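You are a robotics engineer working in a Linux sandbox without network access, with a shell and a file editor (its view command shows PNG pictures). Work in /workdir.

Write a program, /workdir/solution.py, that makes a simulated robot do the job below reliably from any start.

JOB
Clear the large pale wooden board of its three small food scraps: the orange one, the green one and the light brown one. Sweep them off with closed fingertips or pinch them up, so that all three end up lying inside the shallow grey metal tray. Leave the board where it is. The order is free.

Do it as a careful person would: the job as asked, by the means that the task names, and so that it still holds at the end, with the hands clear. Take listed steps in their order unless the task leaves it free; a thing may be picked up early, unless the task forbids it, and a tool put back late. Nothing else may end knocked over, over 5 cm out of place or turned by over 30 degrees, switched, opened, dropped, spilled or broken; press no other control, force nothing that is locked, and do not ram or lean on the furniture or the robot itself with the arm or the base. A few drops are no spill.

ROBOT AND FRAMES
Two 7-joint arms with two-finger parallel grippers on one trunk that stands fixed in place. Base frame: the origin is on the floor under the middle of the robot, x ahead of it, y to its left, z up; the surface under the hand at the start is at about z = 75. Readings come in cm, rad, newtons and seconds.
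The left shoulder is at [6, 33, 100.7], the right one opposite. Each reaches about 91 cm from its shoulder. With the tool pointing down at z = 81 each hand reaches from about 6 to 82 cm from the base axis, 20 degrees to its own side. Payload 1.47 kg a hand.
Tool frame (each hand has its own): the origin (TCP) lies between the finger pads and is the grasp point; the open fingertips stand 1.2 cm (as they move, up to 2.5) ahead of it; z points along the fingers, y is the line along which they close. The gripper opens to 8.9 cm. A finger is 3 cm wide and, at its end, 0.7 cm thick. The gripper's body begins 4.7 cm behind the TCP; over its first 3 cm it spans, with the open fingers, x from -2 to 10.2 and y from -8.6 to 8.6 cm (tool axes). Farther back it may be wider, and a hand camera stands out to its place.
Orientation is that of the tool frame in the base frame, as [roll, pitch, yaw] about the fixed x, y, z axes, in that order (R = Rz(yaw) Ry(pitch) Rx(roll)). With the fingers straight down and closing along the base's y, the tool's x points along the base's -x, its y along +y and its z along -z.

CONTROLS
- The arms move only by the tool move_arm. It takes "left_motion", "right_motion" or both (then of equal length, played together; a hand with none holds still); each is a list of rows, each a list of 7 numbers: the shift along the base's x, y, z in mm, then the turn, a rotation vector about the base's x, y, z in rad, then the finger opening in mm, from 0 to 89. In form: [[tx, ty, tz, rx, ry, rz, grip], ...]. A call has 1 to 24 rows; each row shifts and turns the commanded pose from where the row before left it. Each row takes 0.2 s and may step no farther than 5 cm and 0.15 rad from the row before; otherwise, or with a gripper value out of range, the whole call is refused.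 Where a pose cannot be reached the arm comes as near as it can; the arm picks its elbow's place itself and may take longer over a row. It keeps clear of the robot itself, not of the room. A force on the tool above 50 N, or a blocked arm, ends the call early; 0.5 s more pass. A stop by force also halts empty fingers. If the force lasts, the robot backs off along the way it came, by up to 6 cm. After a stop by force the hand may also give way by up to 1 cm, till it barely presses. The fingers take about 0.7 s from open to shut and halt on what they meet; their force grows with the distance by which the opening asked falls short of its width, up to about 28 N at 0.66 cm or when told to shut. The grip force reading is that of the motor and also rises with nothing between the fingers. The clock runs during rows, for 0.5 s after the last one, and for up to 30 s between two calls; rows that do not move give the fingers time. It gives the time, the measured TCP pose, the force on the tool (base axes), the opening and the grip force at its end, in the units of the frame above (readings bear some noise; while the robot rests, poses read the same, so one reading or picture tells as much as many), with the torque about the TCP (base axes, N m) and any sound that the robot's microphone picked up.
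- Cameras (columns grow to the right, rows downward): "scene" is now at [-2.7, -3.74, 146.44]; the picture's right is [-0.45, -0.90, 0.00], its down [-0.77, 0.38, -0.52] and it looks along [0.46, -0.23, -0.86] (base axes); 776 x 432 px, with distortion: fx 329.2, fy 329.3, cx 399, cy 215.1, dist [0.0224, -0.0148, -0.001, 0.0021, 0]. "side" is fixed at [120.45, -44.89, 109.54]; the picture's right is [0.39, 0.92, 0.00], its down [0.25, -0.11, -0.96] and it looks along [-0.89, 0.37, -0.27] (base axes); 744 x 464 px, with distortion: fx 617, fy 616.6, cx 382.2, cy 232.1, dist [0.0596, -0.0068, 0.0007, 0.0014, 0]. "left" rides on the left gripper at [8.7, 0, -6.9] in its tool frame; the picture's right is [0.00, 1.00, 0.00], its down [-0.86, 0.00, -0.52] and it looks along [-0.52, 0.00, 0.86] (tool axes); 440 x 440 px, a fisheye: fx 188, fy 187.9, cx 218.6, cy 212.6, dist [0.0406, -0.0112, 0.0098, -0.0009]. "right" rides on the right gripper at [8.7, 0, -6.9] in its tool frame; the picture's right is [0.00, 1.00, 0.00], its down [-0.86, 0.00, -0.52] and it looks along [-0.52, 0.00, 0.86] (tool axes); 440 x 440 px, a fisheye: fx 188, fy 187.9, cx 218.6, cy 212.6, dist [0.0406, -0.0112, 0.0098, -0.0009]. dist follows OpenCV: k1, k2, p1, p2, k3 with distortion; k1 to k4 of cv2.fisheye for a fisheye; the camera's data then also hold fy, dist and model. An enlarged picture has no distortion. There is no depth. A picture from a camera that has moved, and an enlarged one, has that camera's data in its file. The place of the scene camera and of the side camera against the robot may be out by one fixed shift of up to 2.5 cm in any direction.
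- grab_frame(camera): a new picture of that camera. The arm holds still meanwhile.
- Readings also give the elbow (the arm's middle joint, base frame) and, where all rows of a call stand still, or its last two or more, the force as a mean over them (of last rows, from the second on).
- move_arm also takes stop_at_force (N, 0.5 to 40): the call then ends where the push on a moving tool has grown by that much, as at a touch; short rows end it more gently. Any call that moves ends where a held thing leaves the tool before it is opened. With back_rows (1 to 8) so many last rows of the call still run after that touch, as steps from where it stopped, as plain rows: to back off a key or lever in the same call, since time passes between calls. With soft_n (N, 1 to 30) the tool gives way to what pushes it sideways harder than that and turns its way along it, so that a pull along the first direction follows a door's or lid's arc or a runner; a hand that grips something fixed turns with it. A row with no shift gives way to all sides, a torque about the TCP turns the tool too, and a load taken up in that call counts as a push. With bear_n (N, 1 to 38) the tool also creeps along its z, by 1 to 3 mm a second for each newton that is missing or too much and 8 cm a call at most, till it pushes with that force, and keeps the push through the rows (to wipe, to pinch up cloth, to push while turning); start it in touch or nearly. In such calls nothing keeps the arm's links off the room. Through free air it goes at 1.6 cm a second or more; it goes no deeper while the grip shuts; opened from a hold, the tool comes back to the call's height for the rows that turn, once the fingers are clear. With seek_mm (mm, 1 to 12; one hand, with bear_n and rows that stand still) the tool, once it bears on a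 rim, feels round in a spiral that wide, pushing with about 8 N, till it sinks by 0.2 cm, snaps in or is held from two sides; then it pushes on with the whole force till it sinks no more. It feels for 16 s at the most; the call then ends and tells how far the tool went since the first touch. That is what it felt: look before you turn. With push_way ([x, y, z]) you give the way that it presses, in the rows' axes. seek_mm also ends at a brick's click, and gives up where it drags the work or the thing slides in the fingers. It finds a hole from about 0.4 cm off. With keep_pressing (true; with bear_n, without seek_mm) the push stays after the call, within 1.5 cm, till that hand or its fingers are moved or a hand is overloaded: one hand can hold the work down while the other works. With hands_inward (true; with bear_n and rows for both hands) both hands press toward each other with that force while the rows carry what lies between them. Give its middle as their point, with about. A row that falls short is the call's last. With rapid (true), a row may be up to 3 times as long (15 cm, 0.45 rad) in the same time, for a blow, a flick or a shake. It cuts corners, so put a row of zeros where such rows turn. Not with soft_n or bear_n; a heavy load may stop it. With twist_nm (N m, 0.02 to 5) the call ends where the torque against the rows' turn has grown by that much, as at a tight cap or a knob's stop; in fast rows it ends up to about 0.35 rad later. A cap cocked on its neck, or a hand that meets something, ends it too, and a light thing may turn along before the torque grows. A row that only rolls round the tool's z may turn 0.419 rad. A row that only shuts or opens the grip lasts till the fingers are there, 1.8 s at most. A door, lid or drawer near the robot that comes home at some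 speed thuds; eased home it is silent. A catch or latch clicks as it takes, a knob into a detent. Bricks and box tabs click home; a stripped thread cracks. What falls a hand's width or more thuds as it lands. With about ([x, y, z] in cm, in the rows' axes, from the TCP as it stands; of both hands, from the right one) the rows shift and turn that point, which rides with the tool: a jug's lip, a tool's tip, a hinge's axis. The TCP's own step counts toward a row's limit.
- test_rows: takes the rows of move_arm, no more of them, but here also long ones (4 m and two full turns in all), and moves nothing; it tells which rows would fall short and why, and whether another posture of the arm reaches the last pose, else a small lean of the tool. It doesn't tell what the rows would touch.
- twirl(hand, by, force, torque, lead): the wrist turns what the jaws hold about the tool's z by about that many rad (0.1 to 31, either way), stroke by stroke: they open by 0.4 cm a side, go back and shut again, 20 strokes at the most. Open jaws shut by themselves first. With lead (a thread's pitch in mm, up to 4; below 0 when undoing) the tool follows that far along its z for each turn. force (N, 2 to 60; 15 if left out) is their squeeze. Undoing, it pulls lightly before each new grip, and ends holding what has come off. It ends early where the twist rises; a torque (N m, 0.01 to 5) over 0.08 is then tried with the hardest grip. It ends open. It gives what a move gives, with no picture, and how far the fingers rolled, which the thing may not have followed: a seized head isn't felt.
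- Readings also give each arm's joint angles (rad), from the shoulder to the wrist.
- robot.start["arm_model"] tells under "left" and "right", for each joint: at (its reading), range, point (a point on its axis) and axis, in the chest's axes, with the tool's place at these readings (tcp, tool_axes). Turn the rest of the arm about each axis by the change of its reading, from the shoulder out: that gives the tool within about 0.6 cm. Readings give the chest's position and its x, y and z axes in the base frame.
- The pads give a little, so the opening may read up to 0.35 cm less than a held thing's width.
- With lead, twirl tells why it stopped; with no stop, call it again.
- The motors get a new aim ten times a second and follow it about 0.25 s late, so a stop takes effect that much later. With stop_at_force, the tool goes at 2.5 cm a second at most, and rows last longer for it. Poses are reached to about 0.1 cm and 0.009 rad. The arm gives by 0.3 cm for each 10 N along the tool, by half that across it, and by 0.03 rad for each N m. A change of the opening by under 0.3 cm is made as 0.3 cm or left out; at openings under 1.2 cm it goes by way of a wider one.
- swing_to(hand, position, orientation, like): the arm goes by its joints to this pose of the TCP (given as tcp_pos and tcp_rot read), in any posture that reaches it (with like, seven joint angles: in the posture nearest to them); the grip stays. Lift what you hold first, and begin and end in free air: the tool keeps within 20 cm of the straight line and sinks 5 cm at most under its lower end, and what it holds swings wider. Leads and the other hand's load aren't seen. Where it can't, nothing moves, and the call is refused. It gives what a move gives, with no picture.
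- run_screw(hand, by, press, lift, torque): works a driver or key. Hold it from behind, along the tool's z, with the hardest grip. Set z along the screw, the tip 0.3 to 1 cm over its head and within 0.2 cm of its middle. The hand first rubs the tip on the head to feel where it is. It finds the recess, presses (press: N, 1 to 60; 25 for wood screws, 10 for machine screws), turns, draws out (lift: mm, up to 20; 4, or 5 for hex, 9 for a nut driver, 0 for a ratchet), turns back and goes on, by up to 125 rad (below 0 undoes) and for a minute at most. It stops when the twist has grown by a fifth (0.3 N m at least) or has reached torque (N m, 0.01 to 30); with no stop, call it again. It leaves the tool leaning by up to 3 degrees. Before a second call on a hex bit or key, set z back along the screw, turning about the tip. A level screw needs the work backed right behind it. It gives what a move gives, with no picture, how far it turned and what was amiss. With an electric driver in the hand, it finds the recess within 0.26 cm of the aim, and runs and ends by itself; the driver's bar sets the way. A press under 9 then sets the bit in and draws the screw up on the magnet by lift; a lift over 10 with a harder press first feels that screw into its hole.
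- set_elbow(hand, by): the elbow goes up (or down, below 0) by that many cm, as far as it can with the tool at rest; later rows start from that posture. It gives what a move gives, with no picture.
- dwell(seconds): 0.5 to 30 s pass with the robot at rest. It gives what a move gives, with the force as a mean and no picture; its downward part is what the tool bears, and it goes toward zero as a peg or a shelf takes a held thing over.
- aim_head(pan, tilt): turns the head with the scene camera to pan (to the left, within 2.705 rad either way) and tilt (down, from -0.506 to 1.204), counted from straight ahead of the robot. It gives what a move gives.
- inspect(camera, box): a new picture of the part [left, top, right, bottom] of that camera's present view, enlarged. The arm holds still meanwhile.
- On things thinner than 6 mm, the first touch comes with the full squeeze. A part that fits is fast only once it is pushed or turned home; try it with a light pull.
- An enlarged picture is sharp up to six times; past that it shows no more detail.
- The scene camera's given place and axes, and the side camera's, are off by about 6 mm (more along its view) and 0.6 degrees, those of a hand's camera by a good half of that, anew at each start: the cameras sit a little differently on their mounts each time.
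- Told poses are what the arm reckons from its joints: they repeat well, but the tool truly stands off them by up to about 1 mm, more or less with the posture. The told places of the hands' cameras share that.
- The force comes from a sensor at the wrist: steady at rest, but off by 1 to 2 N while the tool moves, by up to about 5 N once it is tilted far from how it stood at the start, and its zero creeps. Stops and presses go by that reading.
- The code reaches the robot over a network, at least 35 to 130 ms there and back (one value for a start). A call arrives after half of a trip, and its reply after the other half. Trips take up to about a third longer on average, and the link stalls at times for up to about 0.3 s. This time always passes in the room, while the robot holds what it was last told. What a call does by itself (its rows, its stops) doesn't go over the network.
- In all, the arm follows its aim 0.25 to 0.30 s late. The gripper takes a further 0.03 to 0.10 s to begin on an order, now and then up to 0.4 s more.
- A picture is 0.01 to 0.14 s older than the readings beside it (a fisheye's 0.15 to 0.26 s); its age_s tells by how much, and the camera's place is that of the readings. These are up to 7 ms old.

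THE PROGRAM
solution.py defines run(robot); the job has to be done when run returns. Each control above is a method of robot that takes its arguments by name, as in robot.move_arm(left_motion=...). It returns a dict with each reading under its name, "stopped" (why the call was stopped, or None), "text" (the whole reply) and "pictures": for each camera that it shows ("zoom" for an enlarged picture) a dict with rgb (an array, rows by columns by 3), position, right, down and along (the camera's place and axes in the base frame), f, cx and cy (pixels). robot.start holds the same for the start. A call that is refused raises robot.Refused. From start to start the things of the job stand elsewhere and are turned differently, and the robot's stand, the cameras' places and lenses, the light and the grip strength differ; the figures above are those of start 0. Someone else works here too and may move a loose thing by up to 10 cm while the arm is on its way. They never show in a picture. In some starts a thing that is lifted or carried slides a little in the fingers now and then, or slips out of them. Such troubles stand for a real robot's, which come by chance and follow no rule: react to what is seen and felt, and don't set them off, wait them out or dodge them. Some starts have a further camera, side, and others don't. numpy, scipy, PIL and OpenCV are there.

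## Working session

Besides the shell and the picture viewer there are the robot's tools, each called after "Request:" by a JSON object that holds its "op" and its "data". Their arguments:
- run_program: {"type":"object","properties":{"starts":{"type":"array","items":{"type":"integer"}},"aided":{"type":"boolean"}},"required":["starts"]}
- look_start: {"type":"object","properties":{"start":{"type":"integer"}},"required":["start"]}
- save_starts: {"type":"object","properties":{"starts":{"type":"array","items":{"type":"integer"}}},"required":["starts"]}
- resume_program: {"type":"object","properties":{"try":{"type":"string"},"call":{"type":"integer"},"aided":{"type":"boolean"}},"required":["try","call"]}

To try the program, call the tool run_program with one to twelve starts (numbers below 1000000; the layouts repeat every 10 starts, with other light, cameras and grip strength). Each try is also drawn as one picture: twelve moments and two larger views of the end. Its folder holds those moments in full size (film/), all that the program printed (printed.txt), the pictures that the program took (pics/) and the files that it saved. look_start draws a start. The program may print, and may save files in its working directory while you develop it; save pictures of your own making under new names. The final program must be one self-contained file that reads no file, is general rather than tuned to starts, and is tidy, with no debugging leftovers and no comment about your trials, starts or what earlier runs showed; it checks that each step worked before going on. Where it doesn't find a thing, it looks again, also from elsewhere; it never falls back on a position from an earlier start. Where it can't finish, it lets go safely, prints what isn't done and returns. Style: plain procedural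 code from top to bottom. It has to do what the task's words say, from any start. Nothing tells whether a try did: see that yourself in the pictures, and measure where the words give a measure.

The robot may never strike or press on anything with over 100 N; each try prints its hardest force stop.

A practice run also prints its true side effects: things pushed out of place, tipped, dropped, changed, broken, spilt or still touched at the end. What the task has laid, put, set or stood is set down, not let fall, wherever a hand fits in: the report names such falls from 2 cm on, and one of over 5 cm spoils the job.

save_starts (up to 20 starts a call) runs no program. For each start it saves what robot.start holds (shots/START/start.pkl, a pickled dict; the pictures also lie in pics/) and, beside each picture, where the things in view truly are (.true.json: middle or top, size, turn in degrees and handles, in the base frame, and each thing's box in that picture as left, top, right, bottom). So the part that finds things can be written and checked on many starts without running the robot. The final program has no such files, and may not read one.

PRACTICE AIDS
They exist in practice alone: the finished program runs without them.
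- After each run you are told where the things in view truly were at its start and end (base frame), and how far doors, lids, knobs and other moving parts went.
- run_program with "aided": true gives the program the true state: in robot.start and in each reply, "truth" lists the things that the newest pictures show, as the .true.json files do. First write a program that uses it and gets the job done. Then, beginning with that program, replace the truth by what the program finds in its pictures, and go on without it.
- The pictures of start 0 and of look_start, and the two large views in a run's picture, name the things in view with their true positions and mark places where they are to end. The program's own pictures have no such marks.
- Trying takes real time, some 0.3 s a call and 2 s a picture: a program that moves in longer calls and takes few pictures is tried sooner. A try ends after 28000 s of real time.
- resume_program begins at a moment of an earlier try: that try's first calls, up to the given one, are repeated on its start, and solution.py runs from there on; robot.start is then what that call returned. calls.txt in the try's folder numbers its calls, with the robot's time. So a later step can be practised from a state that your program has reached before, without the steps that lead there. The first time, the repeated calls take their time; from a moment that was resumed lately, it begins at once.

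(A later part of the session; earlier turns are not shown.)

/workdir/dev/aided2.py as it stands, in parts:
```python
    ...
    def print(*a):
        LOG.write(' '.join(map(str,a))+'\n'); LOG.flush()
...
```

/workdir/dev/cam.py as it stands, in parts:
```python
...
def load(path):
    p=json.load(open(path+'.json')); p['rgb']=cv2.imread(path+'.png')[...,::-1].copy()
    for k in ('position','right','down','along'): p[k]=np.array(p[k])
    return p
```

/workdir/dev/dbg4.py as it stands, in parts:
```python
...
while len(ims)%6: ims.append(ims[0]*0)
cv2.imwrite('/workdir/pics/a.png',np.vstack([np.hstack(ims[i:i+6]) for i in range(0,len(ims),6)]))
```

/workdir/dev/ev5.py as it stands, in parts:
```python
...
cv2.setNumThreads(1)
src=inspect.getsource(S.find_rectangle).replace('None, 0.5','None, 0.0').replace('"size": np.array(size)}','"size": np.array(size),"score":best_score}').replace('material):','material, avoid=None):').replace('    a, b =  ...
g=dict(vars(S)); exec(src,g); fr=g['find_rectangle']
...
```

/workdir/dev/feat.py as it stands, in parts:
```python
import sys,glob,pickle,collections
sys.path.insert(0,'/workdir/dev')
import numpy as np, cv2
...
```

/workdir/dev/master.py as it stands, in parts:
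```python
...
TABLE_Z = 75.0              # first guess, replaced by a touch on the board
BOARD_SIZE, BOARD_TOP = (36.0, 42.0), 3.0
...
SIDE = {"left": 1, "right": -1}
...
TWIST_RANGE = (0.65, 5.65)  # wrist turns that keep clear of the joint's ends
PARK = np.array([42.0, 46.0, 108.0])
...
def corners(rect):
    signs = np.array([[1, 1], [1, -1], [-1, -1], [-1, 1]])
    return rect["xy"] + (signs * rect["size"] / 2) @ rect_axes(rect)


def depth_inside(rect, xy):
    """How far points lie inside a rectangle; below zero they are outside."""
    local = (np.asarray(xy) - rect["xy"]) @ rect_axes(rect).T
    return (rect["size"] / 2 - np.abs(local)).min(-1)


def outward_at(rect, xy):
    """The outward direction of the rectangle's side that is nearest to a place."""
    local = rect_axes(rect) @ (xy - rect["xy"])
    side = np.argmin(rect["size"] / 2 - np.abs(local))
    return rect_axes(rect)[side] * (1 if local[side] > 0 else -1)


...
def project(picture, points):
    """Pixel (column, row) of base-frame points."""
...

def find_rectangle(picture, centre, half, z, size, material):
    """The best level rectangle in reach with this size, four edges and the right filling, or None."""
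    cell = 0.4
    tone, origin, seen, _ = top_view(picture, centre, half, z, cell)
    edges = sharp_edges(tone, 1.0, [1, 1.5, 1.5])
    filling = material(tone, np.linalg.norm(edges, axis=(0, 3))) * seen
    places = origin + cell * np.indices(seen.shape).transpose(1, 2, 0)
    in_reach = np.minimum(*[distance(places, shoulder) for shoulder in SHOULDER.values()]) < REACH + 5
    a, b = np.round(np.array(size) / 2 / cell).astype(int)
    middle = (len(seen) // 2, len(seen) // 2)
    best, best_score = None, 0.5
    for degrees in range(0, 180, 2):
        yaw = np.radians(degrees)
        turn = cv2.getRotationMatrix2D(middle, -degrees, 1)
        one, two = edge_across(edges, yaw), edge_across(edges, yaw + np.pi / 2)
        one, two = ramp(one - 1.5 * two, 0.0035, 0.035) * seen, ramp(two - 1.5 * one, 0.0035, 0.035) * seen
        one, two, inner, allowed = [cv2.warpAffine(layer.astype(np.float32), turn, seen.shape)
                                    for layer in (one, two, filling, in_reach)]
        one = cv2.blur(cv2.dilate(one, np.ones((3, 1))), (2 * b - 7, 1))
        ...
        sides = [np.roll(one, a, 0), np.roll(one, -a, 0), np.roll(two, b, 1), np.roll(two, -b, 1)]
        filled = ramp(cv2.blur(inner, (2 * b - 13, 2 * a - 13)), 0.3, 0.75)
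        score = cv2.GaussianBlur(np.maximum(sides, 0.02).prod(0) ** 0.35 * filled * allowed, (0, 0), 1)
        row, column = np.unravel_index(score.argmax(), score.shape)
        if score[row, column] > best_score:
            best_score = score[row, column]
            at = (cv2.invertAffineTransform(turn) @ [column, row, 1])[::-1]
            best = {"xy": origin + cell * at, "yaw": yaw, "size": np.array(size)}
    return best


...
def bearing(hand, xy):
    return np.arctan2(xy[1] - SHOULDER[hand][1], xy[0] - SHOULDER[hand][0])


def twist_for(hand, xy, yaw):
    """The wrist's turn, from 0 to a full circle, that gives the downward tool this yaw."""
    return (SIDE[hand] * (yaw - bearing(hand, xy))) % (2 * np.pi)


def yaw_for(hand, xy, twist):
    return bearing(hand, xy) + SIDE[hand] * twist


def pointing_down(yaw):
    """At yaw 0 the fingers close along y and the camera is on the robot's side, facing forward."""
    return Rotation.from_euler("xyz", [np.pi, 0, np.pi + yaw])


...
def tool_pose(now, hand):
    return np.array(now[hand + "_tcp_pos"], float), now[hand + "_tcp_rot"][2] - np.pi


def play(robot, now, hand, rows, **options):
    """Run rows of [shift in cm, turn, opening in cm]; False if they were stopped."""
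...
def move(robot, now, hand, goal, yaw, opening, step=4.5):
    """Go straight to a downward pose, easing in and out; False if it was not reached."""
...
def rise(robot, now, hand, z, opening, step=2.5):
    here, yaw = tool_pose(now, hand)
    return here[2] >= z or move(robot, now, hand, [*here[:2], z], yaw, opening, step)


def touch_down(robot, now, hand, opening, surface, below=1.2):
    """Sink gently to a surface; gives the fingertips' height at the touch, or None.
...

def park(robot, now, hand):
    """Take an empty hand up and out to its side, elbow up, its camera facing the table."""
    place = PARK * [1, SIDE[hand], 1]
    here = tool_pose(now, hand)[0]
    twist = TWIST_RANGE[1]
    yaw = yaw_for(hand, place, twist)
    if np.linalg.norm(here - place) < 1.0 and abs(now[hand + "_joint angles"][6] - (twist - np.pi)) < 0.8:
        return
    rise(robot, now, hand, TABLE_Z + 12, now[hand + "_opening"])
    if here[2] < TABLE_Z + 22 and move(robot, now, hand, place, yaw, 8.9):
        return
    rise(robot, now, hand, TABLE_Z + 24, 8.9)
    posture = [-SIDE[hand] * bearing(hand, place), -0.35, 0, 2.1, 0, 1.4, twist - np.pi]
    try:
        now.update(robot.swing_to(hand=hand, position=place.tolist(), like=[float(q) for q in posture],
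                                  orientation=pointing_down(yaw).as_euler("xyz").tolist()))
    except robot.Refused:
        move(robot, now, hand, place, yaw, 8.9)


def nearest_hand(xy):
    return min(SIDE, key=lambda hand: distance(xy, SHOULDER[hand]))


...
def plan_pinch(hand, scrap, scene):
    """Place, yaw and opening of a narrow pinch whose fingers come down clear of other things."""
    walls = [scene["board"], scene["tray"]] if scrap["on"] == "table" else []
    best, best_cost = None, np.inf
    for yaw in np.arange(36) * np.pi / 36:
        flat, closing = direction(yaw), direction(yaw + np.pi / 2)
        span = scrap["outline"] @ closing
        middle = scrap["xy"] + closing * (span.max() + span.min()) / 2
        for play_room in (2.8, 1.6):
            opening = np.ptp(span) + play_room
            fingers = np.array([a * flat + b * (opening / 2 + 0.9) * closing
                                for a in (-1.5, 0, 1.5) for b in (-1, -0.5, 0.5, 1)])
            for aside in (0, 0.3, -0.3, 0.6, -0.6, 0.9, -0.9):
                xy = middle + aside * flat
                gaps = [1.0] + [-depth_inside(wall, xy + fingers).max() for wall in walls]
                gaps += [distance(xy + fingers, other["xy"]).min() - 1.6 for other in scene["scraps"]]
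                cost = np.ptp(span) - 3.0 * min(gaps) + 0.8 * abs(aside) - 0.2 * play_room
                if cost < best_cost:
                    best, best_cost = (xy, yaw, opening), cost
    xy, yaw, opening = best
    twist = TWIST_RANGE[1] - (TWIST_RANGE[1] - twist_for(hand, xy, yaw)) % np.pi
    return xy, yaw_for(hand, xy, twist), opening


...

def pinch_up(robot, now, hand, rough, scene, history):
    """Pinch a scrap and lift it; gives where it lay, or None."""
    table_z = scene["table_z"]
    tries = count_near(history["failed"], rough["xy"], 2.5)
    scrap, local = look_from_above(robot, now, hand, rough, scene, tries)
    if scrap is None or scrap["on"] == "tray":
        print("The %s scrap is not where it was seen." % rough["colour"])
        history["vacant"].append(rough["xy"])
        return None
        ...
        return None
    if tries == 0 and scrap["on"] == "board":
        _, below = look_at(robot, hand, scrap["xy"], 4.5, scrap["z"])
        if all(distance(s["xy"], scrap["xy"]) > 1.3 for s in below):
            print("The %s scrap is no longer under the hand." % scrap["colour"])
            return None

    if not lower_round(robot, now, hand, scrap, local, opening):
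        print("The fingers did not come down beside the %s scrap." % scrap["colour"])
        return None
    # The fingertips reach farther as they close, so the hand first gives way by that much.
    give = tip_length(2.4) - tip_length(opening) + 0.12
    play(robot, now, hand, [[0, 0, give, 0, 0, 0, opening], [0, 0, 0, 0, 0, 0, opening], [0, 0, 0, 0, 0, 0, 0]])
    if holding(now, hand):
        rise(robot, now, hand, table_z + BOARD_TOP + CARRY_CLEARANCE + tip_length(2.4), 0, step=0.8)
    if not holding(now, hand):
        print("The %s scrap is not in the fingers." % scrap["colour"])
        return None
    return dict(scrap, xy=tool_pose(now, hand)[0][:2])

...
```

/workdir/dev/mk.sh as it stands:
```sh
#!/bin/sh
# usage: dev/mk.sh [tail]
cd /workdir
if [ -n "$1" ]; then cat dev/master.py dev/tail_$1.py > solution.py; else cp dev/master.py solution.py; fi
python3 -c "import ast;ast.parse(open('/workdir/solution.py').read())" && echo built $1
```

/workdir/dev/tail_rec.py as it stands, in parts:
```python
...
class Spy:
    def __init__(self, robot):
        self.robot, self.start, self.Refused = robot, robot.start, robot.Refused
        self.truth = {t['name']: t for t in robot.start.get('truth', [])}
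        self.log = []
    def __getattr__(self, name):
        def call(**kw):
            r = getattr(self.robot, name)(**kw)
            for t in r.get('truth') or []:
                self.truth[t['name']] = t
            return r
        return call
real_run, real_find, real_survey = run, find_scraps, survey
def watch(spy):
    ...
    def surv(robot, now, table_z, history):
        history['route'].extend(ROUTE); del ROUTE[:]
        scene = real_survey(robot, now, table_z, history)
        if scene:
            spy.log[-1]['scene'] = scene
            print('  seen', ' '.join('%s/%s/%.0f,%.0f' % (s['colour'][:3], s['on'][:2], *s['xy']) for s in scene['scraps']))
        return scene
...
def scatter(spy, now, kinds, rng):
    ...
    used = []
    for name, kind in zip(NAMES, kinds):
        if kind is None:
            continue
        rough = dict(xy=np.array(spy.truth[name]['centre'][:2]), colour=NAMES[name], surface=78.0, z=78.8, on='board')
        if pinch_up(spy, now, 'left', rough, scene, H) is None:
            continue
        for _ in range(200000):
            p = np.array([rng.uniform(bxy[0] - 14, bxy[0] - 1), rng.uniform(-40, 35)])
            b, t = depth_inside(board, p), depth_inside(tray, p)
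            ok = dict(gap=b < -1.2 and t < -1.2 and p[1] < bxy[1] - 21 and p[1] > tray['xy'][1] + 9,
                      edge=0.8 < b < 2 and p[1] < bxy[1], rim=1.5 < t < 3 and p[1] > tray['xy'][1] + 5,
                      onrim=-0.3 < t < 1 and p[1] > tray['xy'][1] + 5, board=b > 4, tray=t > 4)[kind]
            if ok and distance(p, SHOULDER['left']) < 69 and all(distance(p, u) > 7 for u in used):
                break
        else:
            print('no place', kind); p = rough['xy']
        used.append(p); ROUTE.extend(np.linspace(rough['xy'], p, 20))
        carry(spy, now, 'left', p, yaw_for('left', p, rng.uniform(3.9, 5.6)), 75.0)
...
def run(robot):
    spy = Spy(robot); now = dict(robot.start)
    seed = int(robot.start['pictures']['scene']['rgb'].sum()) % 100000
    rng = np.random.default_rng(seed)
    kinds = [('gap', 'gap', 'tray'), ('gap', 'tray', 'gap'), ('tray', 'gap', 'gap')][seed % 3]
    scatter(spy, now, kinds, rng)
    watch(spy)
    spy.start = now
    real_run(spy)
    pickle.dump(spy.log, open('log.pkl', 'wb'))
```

Request:
{"op": "run_program", "data": {"starts": [240,244,247,250], "aided": true}}

```text
start 240: the program ran to its end; ended at 371 s after 245 calls; force stops 0; side effects: none; picture: runs/015_start240/film.png
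truly, at the start (base frame, cm): orange peel scrap middle [47.5, 15.5, 78.8], turned 90.0 degrees; cookie sheet middle [47.9, -31.0, 76.0], turned -10.0 degrees; potato scrap middle [52.7, 6.6, 78.7], turned 91.0 degrees; lime scrap middle [59.4, 18.4, 78.7], turned 90.0 degrees; spare shelf board middle [57.5, 10.5, 76.5], turned -180.0 degrees; orange middle [70.3, -27.5, 78.8]; apple middle [75.0, -20.3, 78.8], turned 90.0 degrees; water bill envelope middle [52.0, 48.0, 75.2], turned 96.0 degrees
truly, at the end (base frame, cm): orange peel scrap middle [45.2, -18.3, 76.2], turned 27.0 degrees; cookie sheet middle [47.9, -31.1, 76.0], turned -10.0 degrees; potato scrap middle [53.7, -20.6, 76.2], turned -166.0 degrees; lime scrap middle [48.9, -25.0, 76.1], turned 173.0 degrees; water bill envelope middle [52.0, 48.0, 75.2], turned 96.0 degrees; junk mail envelope middle [53.0, 62.0, 76.0], turned 94.0 degrees; junk mail envelope middle [53.0, 62.0, 75.6], turned 91.0 degrees; junk mail envelope middle [53.0, 62.0, 75.2], turned 88.0 degrees; orange middle [70.3, -27.5, 78.8]; junk mail envelope middle [53.0, 75.0, 76.0], turned 94.0 degrees; junk mail envelope middle [53.0, 75.0, 75.6], turned 91.0 degrees; calculator 0 key middle [74.3, 44.3, 76.8], slid to -0.0 (shut 0.0, open 0.2)
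truly, parts that move: calculator 0 key slides from 0 (shut) to 2 (open) mm: -0 at the start, -0 to -0 on the way, -0 at the end; calculator TOTAL key slides from 0 (shut) to 2 (open) mm: -0 at the start, -0 to -0 on the way, -0 at the end; calculator PLUS key slides from 0 (shut) to 2 (open) mm: -0 at the start, -0 to -0 on the way, -0 at the end; calculator TIMES key slides from 0 (shut) to 2 (open) mm: -0 at the start, -0 to -0 on the way, -0 at the end; calculator MINUS key slides from 0 (shut) to 2 (open) mm: -0 at the start, -0 to -0 on the way, -0 at the end; calculator 3 key slides from 0 (shut) to 2 (open) mm: -0 at the start, -0 to -0 on the way, -0 at the end; calculator 00 key slides from 0 (shut) to 2 (open) mm: -0 at the start, -0 to -0 on the way, -0 at the end; calculator CLEAR key slides from 0 (shut) to 2 (open) mm: -0 at the start, -0 to -0 on the way, -0 at the end
scattered [('pot', 'gap', [46.2, -12.0, 75.7], 13), ('ora', 'tray', [45.3, -18.2, 76.2], 5), ('lim', 'gap', [55.5, -11.9, 75.7], 8)]
  seen ora/tr/44,-19 gre/ta/55,-12 lig/ta/47,-13 lig/ta/43,-13
The fingers did not come down beside the light brown scrap.
  seen ora/tr/44,-19 gre/ta/55,-12 lig/ta/47,-13
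The fingers did not come down beside the light brown scrap.
  seen ora/tr/44,-19 gre/ta/55,-12 lig/ta/43,-12 lig/ta/46,-13
The light brown scrap is not in the fingers.
  seen ora/tr/45,-19 gre/ta/55,-12 lig/ta/45,-13
The green scrap was set down on the tray.
  seen ora/tr/45,-19 gre/tr/49,-25 lig/ta/45,-13
The fingers did not come down beside the light brown scrap.
  seen ora/tr/45,-19 gre/tr/49,-25 lig/ta/45,-13
The fingers did not come down beside the light brown scrap.
  seen ora/tr/45,-19 gre/tr/49,-25 lig/ta/45,-12
The light brown scrap was set down on the tray.
Not done: the board and the tray were not both found.

start 244: the program ran to its end; ended at 331 s after 230 calls; force stops 0; side effects: none; picture: runs/015_start244/film.png
truly, at the start (base frame, cm): orange peel scrap middle [42.5, 20.5, 78.8], turned 90.0 degrees; cookie sheet middle [42.6, -26.2, 76.0], turned 9.0 degrees; potato scrap middle [47.7, 11.6, 78.7], turned 91.0 degrees; lime scrap middle [54.4, 23.4, 78.7], turned 90.0 degrees; spare shelf board middle [52.5, 15.5, 76.5], turned -180.0 degrees; calculator TOTAL key middle [69.3, 39.7, 76.8], slid to -0.0 (shut 0.0, open 0.2); calculator TIMES key middle [69.3, 42.9, 76.8], slid to -0.0 (shut 0.0, open 0.2); water bill envelope middle [47.0, 53.0, 75.2], turned 96.0 degrees; calculator PLUS key middle [72.0, 39.7, 76.8], slid to -0.0 (shut 0.0, open 0.2); orange middle [65.3, -22.5, 78.8]; calculator 3 key middle [72.0, 42.9, 76.8], slid to -0.0 (shut 0.0, open 0.2); calculator 00 key middle [69.3, 46.1, 76.8], slid to -0.0 (shut 0.0, open 0.2); calculator MINUS key middle [74.7, 39.7, 76.8], slid to -0.0 (shut 0.0, open 0.2); apple middle [70.0, -15.3, 78.8], turned 90.0 degrees; calculator 2 key middle [72.0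, 46.1, 76.8], slid to -0.0 (shut 0.0, open 0.2); calculator 6 key middle [74.7, 42.9, 76.8], slid to -0.0 (shut 0.0, open 0.2)
truly, at the end (base frame, cm): orange peel scrap middle [47.1, -7.3, 75.8], turned 43.0 degrees; cookie sheet middle [42.6, -26.2, 76.0], turned 8.0 degrees; potato scrap middle [37.4, -15.5, 76.2], turned 47.0 degrees; lime scrap middle [44.5, -19.0, 76.1], turned -143.0 degrees; water bill envelope middle [47.0, 53.0, 75.2], turned 96.0 degrees; junk mail envelope middle [48.0, 67.0, 76.0], turned 94.0 degrees; junk mail envelope middle [48.0, 67.0, 75.6], turned 91.0 degrees; junk mail envelope middle [48.0, 67.0, 75.2], turned 88.0 degrees; calculator 00 key middle [69.3, 46.1, 76.8], slid to -0.0 (shut 0.0, open 0.2); calculator TIMES key middle [69.3, 42.9, 76.8], slid to -0.0 (shut 0.0, open 0.2); calculator 0 key middle [69.3, 49.3, 76.8], slid to -0.0 (shut 0.0, open 0.2); calculator TOTAL key middle [69.3, 39.7, 76.8], slid to -0.0 (shut 0.0, open 0.2); calculator 2 key middle [72.0, 46.1, 76.8], slid to -0.0 (shut 0.0, open 0.2); calculator 3 key middle [72.0, 42.9, 76.8], slid to -0.0 (shut 0.0, open 0.2); calculator 1 key middle [72.0, 49.3, 76.8], slid to -0.0 (shut 0.0, open 0.2); calculator PLUS key middle [72.0, 39.7, 76.8], slid to -0.0 (shut 0.0, open 0.2)
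truly, parts that move: calculator TOTAL key slides from 0 (shut) to 2 (open) mm: -0 at the start, -0 to -0 on the way, -0 at the end; calculator TIMES key slides from 0 (shut) to 2 (open) mm: -0 at the start, -0 to -0 on the way, -0 at the end; calculator PLUS key slides from 0 (shut) to 2 (open) mm: -0 at the start, -0 to -0 on the way, -0 at the end; calculator 3 key slides from 0 (shut) to 2 (open) mm: -0 at the start, -0 to -0 on the way, -0 at the end; calculator 00 key slides from 0 (shut) to 2 (open) mm: -0 at the start, -0 to -0 on the way, -0 at the end; calculator MINUS key slides from 0 (shut) to 2 (open) mm: -0 at the start, -0 to -0 on the way, -0 at the end; calculator 2 key slides from 0 (shut) to 2 (open) mm: -0 at the start, -0 to -0 on the way, -0 at the end; calculator 6 key slides from 0 (shut) to 2 (open) mm: -0 at the start, -0 to -0 on the way, -0 at the end
scattered [('pot', 'tray', [37.4, -15.5, 76.2], 52), ('ora', 'gap', [47.1, -7.3, 75.8], 5), ('lim', 'gap', [36.2, -7.3, 75.7], 171)]
  seen lig/tr/38,-15 ora/ta/48,-7 gre/ta/37,-7
The fingers did not come down beside the orange scrap.
  seen lig/tr/38,-15 ora/ta/47,-7 gre/ta/37,-7
The fingers did not come down beside the orange scrap.
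  seen lig/tr/38,-15 ora/ta/48,-7 gre/ta/37,-7
The green scrap was set down on the tray.
  seen gre/tr/45,-19 lig/tr/38,-15 ora/ta/48,-7
The fingers did not come down beside the orange scrap.
  seen gre/tr/45,-19 lig/tr/38,-15 ora/ta/48,-7
The fingers did not come down beside the orange scrap.
  seen gre/tr/45,-19 lig/tr/38,-15 ora/ta/48,-7
The fingers did not come down beside the orange scrap.
  seen gre/tr/45,-19 lig/tr/38,-15 ora/ta/48,-7
The fingers did not come down beside the orange scrap.
  seen gre/tr/45,-19 lig/tr/38,-15 ora/ta/48,-7
Not done: in the tray are ['green', 'light brown'] and outside it ['orange on the table']

start 247: the program ran to its end; ended at 172 s after 94 calls; force stops 0; side effects: none; picture: runs/015_start247/film.png
truly, at the start (base frame, cm): orange peel scrap middle [42.5, 20.5, 78.8], turned 90.0 degrees; cookie sheet middle [42.7, -28.3, 76.0], turned 16.0 degrees; potato scrap middle [47.7, 11.6, 78.7], turned 91.0 degrees; lime scrap middle [54.4, 23.4, 78.7], turned 90.0 degrees; orange middle [65.3, -22.5, 78.8]; apple middle [70.0, -15.3, 78.8], turned 90.0 degrees; fruit bowl middle [70.0, -20.0, 78.6], turned 90.0 degrees; spare shelf board middle [52.5, 15.5, 76.5], turned -180.0 degrees; apple middle [74.1, -22.3, 78.8], turned -170.0 degrees; calculator TOTAL key middle [69.3, 39.7, 76.8], slid to -0.0 (shut 0.0, open 0.2); water bill envelope middle [47.0, 53.0, 75.2], turned 96.0 degrees
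truly, at the end (base frame, cm): orange peel scrap middle [38.5, -23.6, 75.9], turned 149.0 degrees; cookie sheet middle [42.7, -28.3, 76.0], turned 16.0 degrees; potato scrap middle [39.4, -15.0, 76.2], turned 0.0 degrees; lime scrap middle [44.4, -21.2, 76.1], turned -175.0 degrees; water bill envelope middle [47.0, 53.0, 75.2], turned 96.0 degrees; junk mail envelope middle [48.0, 67.0, 76.0], turned 94.0 degrees; junk mail envelope middle [48.0, 67.0, 75.6], turned 91.0 degrees; junk mail envelope middle [48.0, 67.0, 75.2], turned 88.0 degrees; calculator 00 key middle [69.3, 46.1, 76.8], slid to -0.0 (shut 0.0, open 0.2); calculator TIMES key middle [69.3, 42.9, 76.8], slid to -0.0 (shut 0.0, open 0.2); calculator 0 key middle [69.3, 49.3, 76.8], slid to -0.0 (shut 0.0, open 0.2); calculator TOTAL key middle [69.3, 39.7, 76.8], slid to -0.0 (shut 0.0, open 0.2); calculator 2 key middle [72.0, 46.1, 76.8], slid to -0.0 (shut 0.0, open 0.2); calculator 3 key middle [72.0, 42.9, 76.8], slid to -0.0 (shut 0.0, open 0.2); calculator 1 key middle [72.0, 49.3, 76.8], slid to -0.0 (shut 0.0, open 0.2); calculator PLUS key middle [72.0, 39.7, 76.8], slid to -0.0 (shut 0.0, open 0.2)
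truly, parts that move: calculator TOTAL key slides from 0 (shut) to 2 (open) mm: -0 at the start, -0 to -0 on the way, -0 at the end; calculator 00 key slides from 0 (shut) to 2 (open) mm: -0 at the start, -0 to -0 on the way, -0 at the end; calculator TIMES key slides from 0 (shut) to 2 (open) mm: -0 at the start, -0 to -0 on the way, -0 at the end; calculator 0 key slides from 0 (shut) to 2 (open) mm: -0 at the start, -0 to -0 on the way, -0 at the end; calculator 2 key slides from 0 (shut) to 2 (open) mm: -0 at the start, -0 to -0 on the way, -0 at the end; calculator 3 key slides from 0 (shut) to 2 (open) mm: -0 at the start, -0 to -0 on the way, -0 at the end; calculator 1 key slides from 0 (shut) to 2 (open) mm: -0 at the start, -0 to -0 on the way, -0 at the end; calculator PLUS key slides from 0 (shut) to 2 (open) mm: -0 at the start, -0 to -0 on the way, -0 at the end
scattered [('pot', 'tray', [39.4, -15.0, 76.2], 52), ('ora', 'gap', [34.4, -6.5, 75.5], 131), ('lim', 'gap', [45.4, -7.1, 75.7], 8)]
  seen lig/tr/40,-15 ora/ta/35,-7 gre/ta/46,-7
The green scrap was set down on the tray.
  seen gre/tr/44,-21 lig/tr/40,-15 ora/ta/34,-7
The orange scrap was set down on the tray.
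  seen ora/tr/38,-24 gre/tr/44,-21 lig/tr/40,-15
Done: the three scraps lie in the tray and the board is clear.

start 250: the program ran to its end; ended at 187 s after 105 calls; force stops 0; side effects: none; picture: runs/015_start250/film.png
truly, at the start (base frame, cm): orange peel scrap middle [47.5, 15.5, 78.8], turned 90.0 degrees; cookie sheet middle [47.9, -31.0, 76.0], turned -10.0 degrees; potato scrap middle [52.7, 6.6, 78.7], turned 91.0 degrees; lime scrap middle [59.4, 18.4, 78.7], turned 90.0 degrees; orange middle [70.3, -27.5, 78.8]; spare shelf board middle [57.5, 10.5, 76.5], turned -180.0 degrees; apple middle [75.0, -20.3, 78.8], turned 90.0 degrees; fruit bowl middle [75.0, -25.0, 78.6], turned 90.0 degrees; water bill envelope middle [52.0, 48.0, 75.2], turned 96.0 degrees; apple middle [79.1, -27.3, 78.8], turned -170.0 degrees
truly, at the end (base frame, cm): orange peel scrap middle [52.4, -20.6, 76.2], turned 114.0 degrees; cookie sheet middle [47.9, -31.0, 76.0], turned -10.0 degrees; potato scrap middle [52.0, -26.3, 76.1], turned 168.0 degrees; lime scrap middle [46.0, -22.2, 76.1], turned 26.0 degrees; water bill envelope middle [52.0, 48.0, 75.2], turned 96.0 degrees; junk mail envelope middle [53.0, 62.0, 76.0], turned 94.0 degrees; junk mail envelope middle [53.0, 62.0, 75.6], turned 91.0 degrees; junk mail envelope middle [53.0, 62.0, 75.2], turned 88.0 degrees; junk mail envelope middle [53.0, 75.0, 76.0], turned 94.0 degrees; orange middle [70.3, -27.5, 78.8]; junk mail envelope middle [53.0, 75.0, 75.6], turned 91.0 degrees; calculator 0 key middle [74.3, 44.3, 76.8], slid to -0.0 (shut 0.0, open 0.2)
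truly, parts that move: calculator 0 key slides from 0 (shut) to 2 (open) mm: -0 at the start, -0 to -0 on the way, -0 at the end; calculator TOTAL key slides from 0 (shut) to 2 (open) mm: -0 at the start, -0 to -0 on the way, -0 at the end; calculator PLUS key slides from 0 (shut) to 2 (open) mm: -0 at the start, -0 to -0 on the way, -0 at the end; calculator TIMES key slides from 0 (shut) to 2 (open) mm: -0 at the start, -0 to -0 on the way, -0 at the end; calculator MINUS key slides from 0 (shut) to 2 (open) mm: -0 at the start, -0 to -0 on the way, -0 at the end; calculator 3 key slides from 0 (shut) to 2 (open) mm: -0 at the start, -0 to -0 on the way, -0 at the end; calculator 00 key slides from 0 (shut) to 2 (open) mm: -0 at the start, -0 to -0 on the way, -0 at the end; calculator CLEAR key slides from 0 (shut) to 2 (open) mm: -0 at the start, -0 to -0 on the way, -0 at the end
scattered [('pot', 'gap', [47.3, -11.9, 75.7], 13), ('ora', 'gap', [57.8, -11.7, 75.8], 5), ('lim', 'tray', [46.0, -22.1, 76.1], 8)]
  seen gre/tr/46,-22 ora/ta/58,-12 lig/ta/45,-12
The light brown scrap was set down on the tray.
  seen gre/tr/46,-22 lig/tr/52,-26 ora/ta/58,-12
The orange scrap was set down on the tray.
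  seen ora/tr/53,-21 gre/tr/46,-23 lig/tr/52,-27
Done: the three scraps lie in the tray and the board is clear.
```

```bash
cd /workdir && tail -22 runs/015_start240/calls.txt | cut -c1-200; ls runs/015_start240/pics | tail -24; cat dev/cam.py | head -30
```

```text
224 329.6 s move_arm
225 330.6 s move_arm
226 331.9 s move_arm
227 332.7 s move_arm
228 335.9 s move_arm
229 337.5 s move_arm
230 339.7 s move_arm
231 344.9 s move_arm
232 345.0 s grab_frame
233 348.9 s move_arm
234 350.5 s move_arm
235 351.9 s move_arm
236 353.4 s move_arm
237 357.4 s move_arm
238 361.2 s move_arm
239 361.3 s grab_frame
240 364.2 s aim_head
241 364.4 s grab_frame
242 367.5 s aim_head
243 367.6 s grab_frame
244 370.6 s aim_head
245 370.7 s grab_frame
217_zoom.json
217_zoom.png
239_scene.json
239_scene.png
240_right.json
240_right.png
241_zoom.json
241_zoom.png
242_zoom.json
242_zoom.png
244_right.json
244_right.png
245_zoom.json
245_zoom.png
267_right.json
267_right.png
274_scene.json
274_scene.png
276_scene.json
276_scene.png
278_scene.json
278_scene.png
280_scene.json
280_scene.png
import numpy as np, cv2, json, pickle, glob
def project(pic, P):
    d = np.asarray(P,float) - np.asarray(pic['position'])
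    x, y, z = d@np.asarray(pic['right']), d@np.asarray(pic['down']), d@np.asarray(pic['along'])
    k = pic.get('dist')
    if pic.get('model') == 'fisheye':
        r = np.hypot(x,y)+1e-9; t = np.arctan2(r,z); t2=t*t
        s = t*(1+t2*(k[0]+t2*(k[1]+t2*(k[2]+t2*k[3]))))/r
        a,b = x*s,y*s
    else:
        z=np.maximum(z,1e-3); a,b = x/z,y/z
        if k is not None:
            r2=a*a+b*b; s=1+r2*(k[0]+r2*(k[1]+r2*k[4]))
            a,b = a*s+2*k[2]*a*b+k[3]*(r2+2*a*a), b*s+k[2]*(r2+2*b*b)+2*k[3]*a*b
    return np.stack([pic['f']*a+pic['cx'], pic.get('fy',pic['f'])*b+pic['cy']],-1)
def ortho(pic,x0,x1,y0,y1,z,res):
    X,Y=np.meshgrid(np.arange(x1,x0,-res),np.arange(y1,y0,-res),indexing='ij')
    uv=project(pic,np.stack([X,Y,np.full_like(X,z)],-1)).astype(np.float32)
    return cv2.remap(pic['rgb'],uv[...,0],uv[...,1],cv2.INTER_LINEAR)
def load(path):
    p=json.load(open(path+'.json')); p['rgb']=cv2.imread(path+'.png')[...,::-1].copy()
    for k in ('position','right','down','along'): p[k]=np.array(p[k])
    return p
```

```bash
cd /workdir && cat > dev/dbg5.py <<'E'
import sys,glob
sys.path.insert(0,'/workdir/dev')
import numpy as np, cv2
import master as S
from cam import load
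import inspect
src=inspect.getsource(S.find_rectangle).replace('None, 0.5','None, 0.0').replace('    return best\n','    return best, best_score\n')
ns=dict(vars(S)); exec(src,ns); fr=ns['find_rectangle']
ims=[]
for f in sys.argv[1:]:
    p=load(f[:-4])
    out=[]
    im=np.ascontiguousarray(p['rgb'][...,::-1])
    for z,size,m in ((78,S.BOARD_SIZE,S.like_pale_wood),(77,S.TRAY_SIZE,S.like_metal)):
        r,sc=fr(p,(55,0),68,z,size,m)
        out.append((np.round(r['xy'],1).tolist(),round(float(sc),2)))
        cv2.polylines(im,[np.round(S.project(p,np.c_[S.corners(r),[z]*4])).astype(np.int32)],True,(0,255,0),1)
    print(f[-30:],out); ims.append(im)
while len(ims)%2: ims.append(ims[0]*0)
cv2.imwrite('/workdir/pics/a.png',np.vstack([np.hstack(ims[i:i+2]) for i in range(0,len(ims),2)]))
E
python3 dev/dbg5.py runs/015_start240/pics/{239,274,276,278}_scene.png
```

```text
15_start240/pics/239_scene.png [([56.6, 10.8], 0.98), ([47.3, -29.9], 0.92)]
15_start240/pics/274_scene.png [([56.6, 10.8], 0.98), ([11.9, 44.8], 0.25)]
15_start240/pics/276_scene.png [([56.2, 10.4], 0.97), ([26.6, -5.2], 0.28)]
15_start240/pics/278_scene.png [([57.0, 11.6], 0.99), ([48.5, -23.9], 0.37)]
```

View /workdir/pics/a.png

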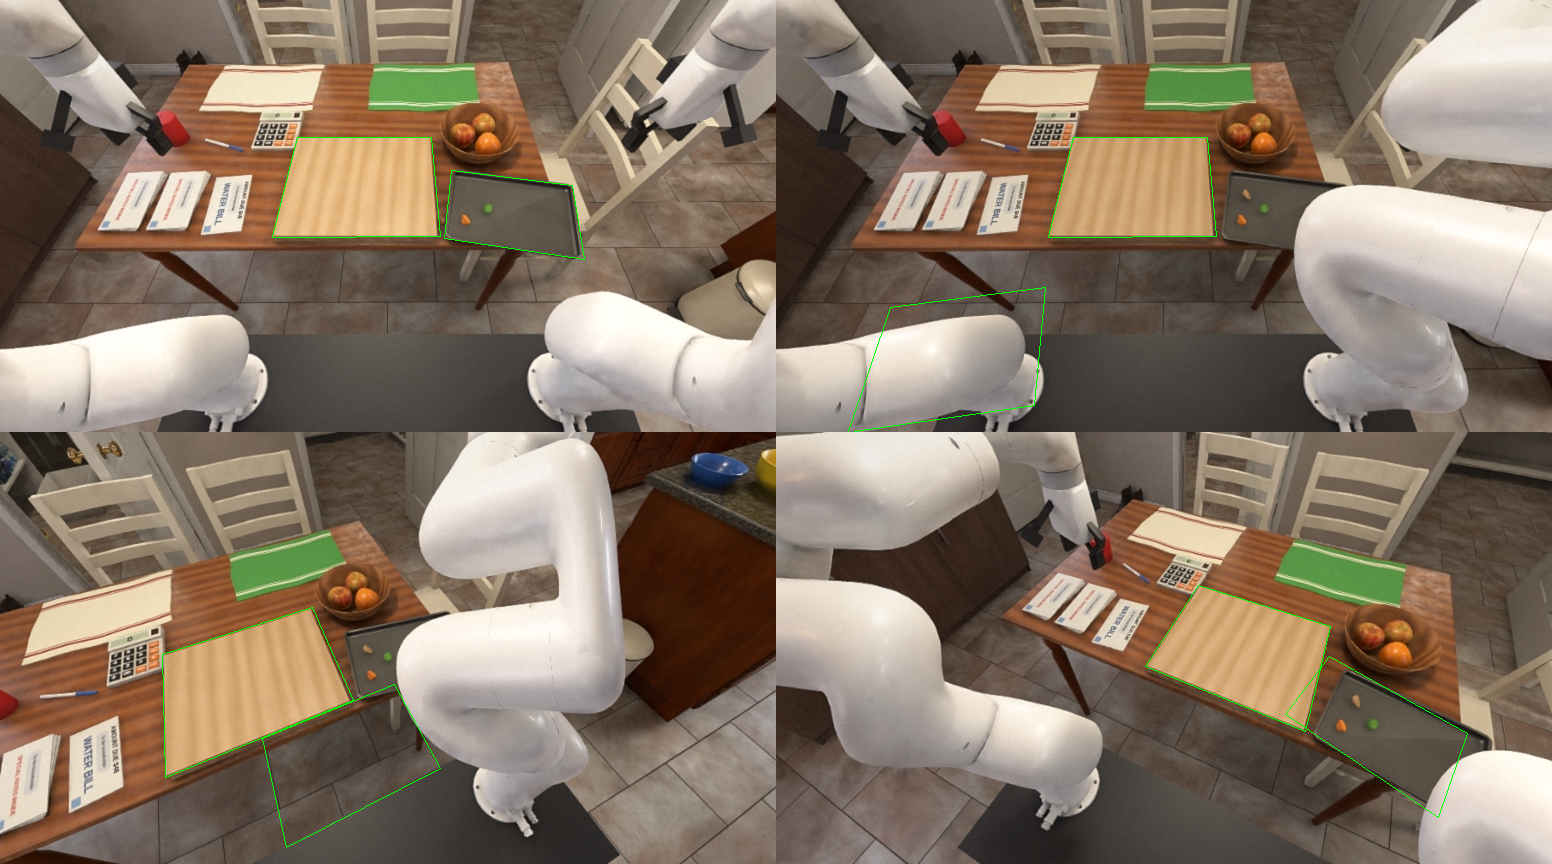

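```bash
cd /workdir && python3 - <<'E'
s=open('dev/master.py').read()
def rep(a,b,n=1):
    global s
    assert s.count(a)==n,(a,s.count(a))
    s=s.replace(a,b)
a=s.index('def park(robot, now, hand):'); b=s.index('def nearest_hand(xy):')
s=s[:a]+'''def park(robot, now, hand):
    """Take an empty hand up and out to its side, elbow up, its camera facing the table."""
    place = PARK * [1, SIDE[hand], 1]
    twist = TWIST_RANGE[1]
    yaw = yaw_for(hand, place, twist)
    posture = np.array([-SIDE[hand] * bearing(hand, place), -0.35, 0, 2.1, 0, 1.4, twist - np.pi])
    if tool_pose(now, hand)[0][2] < TABLE_Z + 22:
        rise(robot, now, hand, TABLE_Z + 12, now[hand + "_opening"])
        move(robot, now, hand, place, yaw, 8.9)
    if (np.linalg.norm(tool_pose(now, hand)[0] - place) < 1.0
            and np.abs(now[hand + "_joint angles"] - posture).max() < 0.6):
        return
    rise(robot, now, hand, TABLE_Z + 24, 8.9)
    try:
        now.update(robot.swing_to(hand=hand, position=place.tolist(), like=posture.tolist(),
                                  orientation=pointing_down(yaw).as_euler("xyz").tolist()))
    except robot.Refused:
        move(robot, now, hand, place, yaw, 8.9)


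'''+s[b:]
rep('''def pinch_up(robot, now, hand, rough, scene, history):''','''def sweep_to_room(robot, now, hand, scrap, scene):
    """With closed fingertips, push a scrap along the board's side to where the tray leaves room for a pinch."""
    board, table_z = scene["board"], scene["table_z"]
    outward = outward_at(board, scrap["xy"])
    along = np.array([-outward[1], outward[0]])
    lane = scrap["xy"] + outward * (1.4 + depth_inside(board, scrap["xy"]))
    for shift in sorted(np.arange(-14, 14.1, 0.5), key=abs):
        goal, behind = lane + shift * along, lane - 4.0 * np.sign(shift) * along
        roomy = depth_inside(scene["tray"], [goal - 3.5 * along, goal + 3.5 * along]).max() < -2.7
        if roomy and depth_inside(board, goal - 7.0 * outward) > 4.0:
            break
    else:
        return
    if abs(shift) < 1.0:
        return
    yaw = handy_yaw(hand, behind, np.arctan2(along[1], along[0]))
    rise(robot, now, hand, table_z + BOARD_TOP + 7, now[hand + "_opening"])
    if not move(robot, now, hand, [*behind, table_z + BOARD_TOP + 7], yaw, 0):
        return
    tips = touch_down(robot, now, hand, 0, table_z)
    if tips is not None and tips < table_z + 0.8:
        count = int(2 * abs(shift)) + 2
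        push = [[*(0.5 * np.sign(shift) * along), 0, 0, 0, 0, 0]] * count
        play(robot, now, hand, [[0, 0, 0.25, 0, 0, 0, 0]] + push, stop_at_force=5)


def pinch_up(robot, now, hand, rough, scene, history):''')
rep('''        print("The fingers did not come down beside the %s scrap." % scrap["colour"])
''','''        print("The fingers did not come down beside the %s scrap." % scrap["colour"])
        if scrap["on"] == "table":
            sweep_to_room(robot, now, hand, scrap, local)
''')
rep('''    xy, yaw, opening = best
    twist = TWIST_RANGE[1] - (TWIST_RANGE[1] - twist_for(hand, xy, yaw)) % np.pi
    return xy, yaw_for(hand, xy, twist), opening
''','''    xy, yaw, opening = best
    return xy, handy_yaw(hand, xy, yaw), opening
''')
rep('''def pointing_down(yaw):''','''def handy_yaw(hand, xy, yaw):
    """This yaw or the opposite one, whichever is nearer to the parked wrist's turn."""
    return yaw_for(hand, xy, TWIST_RANGE[1] - (TWIST_RANGE[1] - twist_for(hand, xy, yaw)) % np.pi)


def pointing_down(yaw):''')
open('dev/master.py','w').write(s)
t=open('dev/tail_rec.py').read()
t=t.replace("            print('  seen',","            print('  q', [np.round(now[h + '_joint angles'], 1).tolist() for h in SIDE], spy.swings)\n            print('  seen',")
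t=t.replace("        self.log = []\n","        self.log = []; self.swings = 0\n").replace("            r = getattr(self.robot, name)(**kw)\n","            r = getattr(self.robot, name)(**kw); self.swings += name == 'swing_to'\n")
open('dev/tail_rec.py','w').write(t)
E
dev/mk.sh rec
```

```text
built rec
```

Request:
{"op": "run_program", "data": {"starts": [244], "aided": true}}

```text
start 244: the program ran to its end; ended at 187 s after 111 calls; force stops 0; side effects: none; picture: runs/016_start244/film.png
truly, at the start (base frame, cm): orange peel scrap middle [42.5, 20.5, 78.8], turned 90.0 degrees; cookie sheet middle [42.6, -26.2, 76.0], turned 9.0 degrees; potato scrap middle [47.7, 11.6, 78.7], turned 91.0 degrees; lime scrap middle [54.4, 23.4, 78.7], turned 90.0 degrees; spare shelf board middle [52.5, 15.5, 76.5], turned -180.0 degrees; calculator TOTAL key middle [69.3, 39.7, 76.8], slid to -0.0 (shut 0.0, open 0.2); calculator TIMES key middle [69.3, 42.9, 76.8], slid to -0.0 (shut 0.0, open 0.2); water bill envelope middle [47.0, 53.0, 75.2], turned 96.0 degrees; calculator PLUS key middle [72.0, 39.7, 76.8], slid to -0.0 (shut 0.0, open 0.2); orange middle [65.3, -22.5, 78.8]; calculator 3 key middle [72.0, 42.9, 76.8], slid to -0.0 (shut 0.0, open 0.2); calculator 00 key middle [69.3, 46.1, 76.8], slid to -0.0 (shut 0.0, open 0.2); calculator MINUS key middle [74.7, 39.7, 76.8], slid to -0.0 (shut 0.0, open 0.2); apple middle [70.0, -15.3, 78.8], turned 90.0 degrees; calculator 2 key middle [72.0, 46.1, 76.8], slid to -0.0 (shut 0.0, open 0.2); calculator 6 key middle [74.7, 42.9, 76.8], slid to -0.0 (shut 0.0, open 0.2)
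truly, at the end (base frame, cm): orange peel scrap middle [42.1, -19.2, 76.2], turned 99.0 degrees; cookie sheet middle [42.6, -26.2, 76.0], turned 8.0 degrees; potato scrap middle [45.1, -25.9, 76.1], turned 158.0 degrees; lime scrap middle [48.4, -19.2, 76.1], turned 12.0 degrees; water bill envelope middle [47.0, 53.0, 75.2], turned 96.0 degrees; junk mail envelope middle [48.0, 67.0, 76.0], turned 94.0 degrees; junk mail envelope middle [48.0, 67.0, 75.6], turned 91.0 degrees; junk mail envelope middle [48.0, 67.0, 75.2], turned 88.0 degrees; calculator 00 key middle [69.3, 46.1, 76.8], slid to -0.0 (shut 0.0, open 0.2); calculator TIMES key middle [69.3, 42.9, 76.8], slid to -0.0 (shut 0.0, open 0.2); calculator 0 key middle [69.3, 49.3, 76.8], slid to -0.0 (shut 0.0, open 0.2); calculator TOTAL key middle [69.3, 39.7, 76.8], slid to -0.0 (shut 0.0, open 0.2); calculator 2 key middle [72.0, 46.1, 76.8], slid to -0.0 (shut 0.0, open 0.2); calculator 3 key middle [72.0, 42.9, 76.8], slid to -0.0 (shut 0.0, open 0.2); calculator 1 key middle [72.0, 49.3, 76.8], slid to -0.0 (shut 0.0, open 0.2); calculator PLUS key middle [72.0, 39.7, 76.8], slid to -0.0 (shut 0.0, open 0.2)
truly, parts that move: calculator TOTAL key slides from 0 (shut) to 2 (open) mm: -0 at the start, -0 to -0 on the way, -0 at the end; calculator TIMES key slides from 0 (shut) to 2 (open) mm: -0 at the start, -0 to -0 on the way, -0 at the end; calculator PLUS key slides from 0 (shut) to 2 (open) mm: -0 at the start, -0 to -0 on the way, -0 at the end; calculator 3 key slides from 0 (shut) to 2 (open) mm: -0 at the start, -0 to -0 on the way, -0 at the end; calculator 00 key slides from 0 (shut) to 2 (open) mm: -0 at the start, -0 to -0 on the way, -0 at the end; calculator MINUS key slides from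 0 (shut) to 2 (open) mm: -0 at the start, -0 to -0 on the way, -0 at the end; calculator 2 key slides from 0 (shut) to 2 (open) mm: -0 at the start, -0 to -0 on the way, -0 at the end; calculator 6 key slides from 0 (shut) to 2 (open) mm: -0 at the start, -0 to -0 on the way, -0 at the end
no place gap
scattered [('pot', 'gap', [42.9, -6.7, 75.7], 13), ('ora', 'gap', [42.3, 20.4, 78.8], 5), ('lim', 'tray', [48.4, -19.2, 76.1], 8)]
  q [[-0.3, -0.3, -0.0, 2.0, -0.0, 1.4, 2.5], [-0.4, -0.3, 0.0, 2.0, 0.0, 1.4, 2.5]] 2
  seen ora/bo/43,20 gre/tr/49,-19
The orange scrap was set down on the tray.
  q [[-0.2, -0.3, -0.1, 2.0, -0.0, 1.4, 2.5], [-0.4, -0.3, 0.0, 2.0, 0.0, 1.4, 2.5]] 2
  seen ora/tr/42,-19 gre/tr/49,-19
The light brown scrap was set down on the tray.
  q [[-0.3, -0.3, -0.0, 2.0, -0.0, 1.4, 2.5], [-0.9, -0.4, 0.5, 2.0, 0.2, 1.4, 2.4]] 4
  seen ora/tr/42,-19 gre/tr/48,-19 lig/tr/45,-26
Done: the three scraps lie in the tray and the board is clear.
```

```bash
cd /workdir && sed -i 's/posture).max() < 0.6)/posture).max() < 0.45)/' dev/master.py && python3 - <<'E'
t=open('dev/tail_rec.py').read()
t=t.replace("ok = dict(gap=","ok = dict(narrow=-1.6 < b < -1.2 and -1.5 - _ * 2e-5 < t < -1.0 and p[1] < bxy[1] - 21 and p[1] > tray['xy'][1] + 9, gap=")
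t=t.replace("kinds = [('gap', 'gap', 'tray'), ('gap', 'tray', 'gap'), ('tray', 'gap', 'gap')][seed % 3]","kinds = [('narrow', 'tray', 'tray'), ('tray', 'narrow', 'tray'), ('tray', 'tray', 'narrow')][seed % 3]")
t=t.replace("rng.uniform(bxy[0] - 14, bxy[0] - 1)","rng.uniform(bxy[0] - 14, bxy[0] + 2)")
t=t.replace("real_run, real_find","real_sweep = sweep_to_room\ndef sweep_to_room(robot, now, hand, scrap, scene):\n    real_sweep(robot, now, hand, scrap, scene); print('  swept from', scrap['xy'].round(1), 'hand at', now[hand + '_tcp_pos'], now['stopped'])\nreal_run, real_find",1)
t=t.replace("[np.round(now[h + '_joint angles'], 1).tolist() for h in SIDE]","[np.round(now[h + '_joint angles'][:3], 1).tolist() for h in SIDE]")
open('dev/tail_nar.py','w').write(t)
E
dev/mk.sh nar
```

```text
built nar
```

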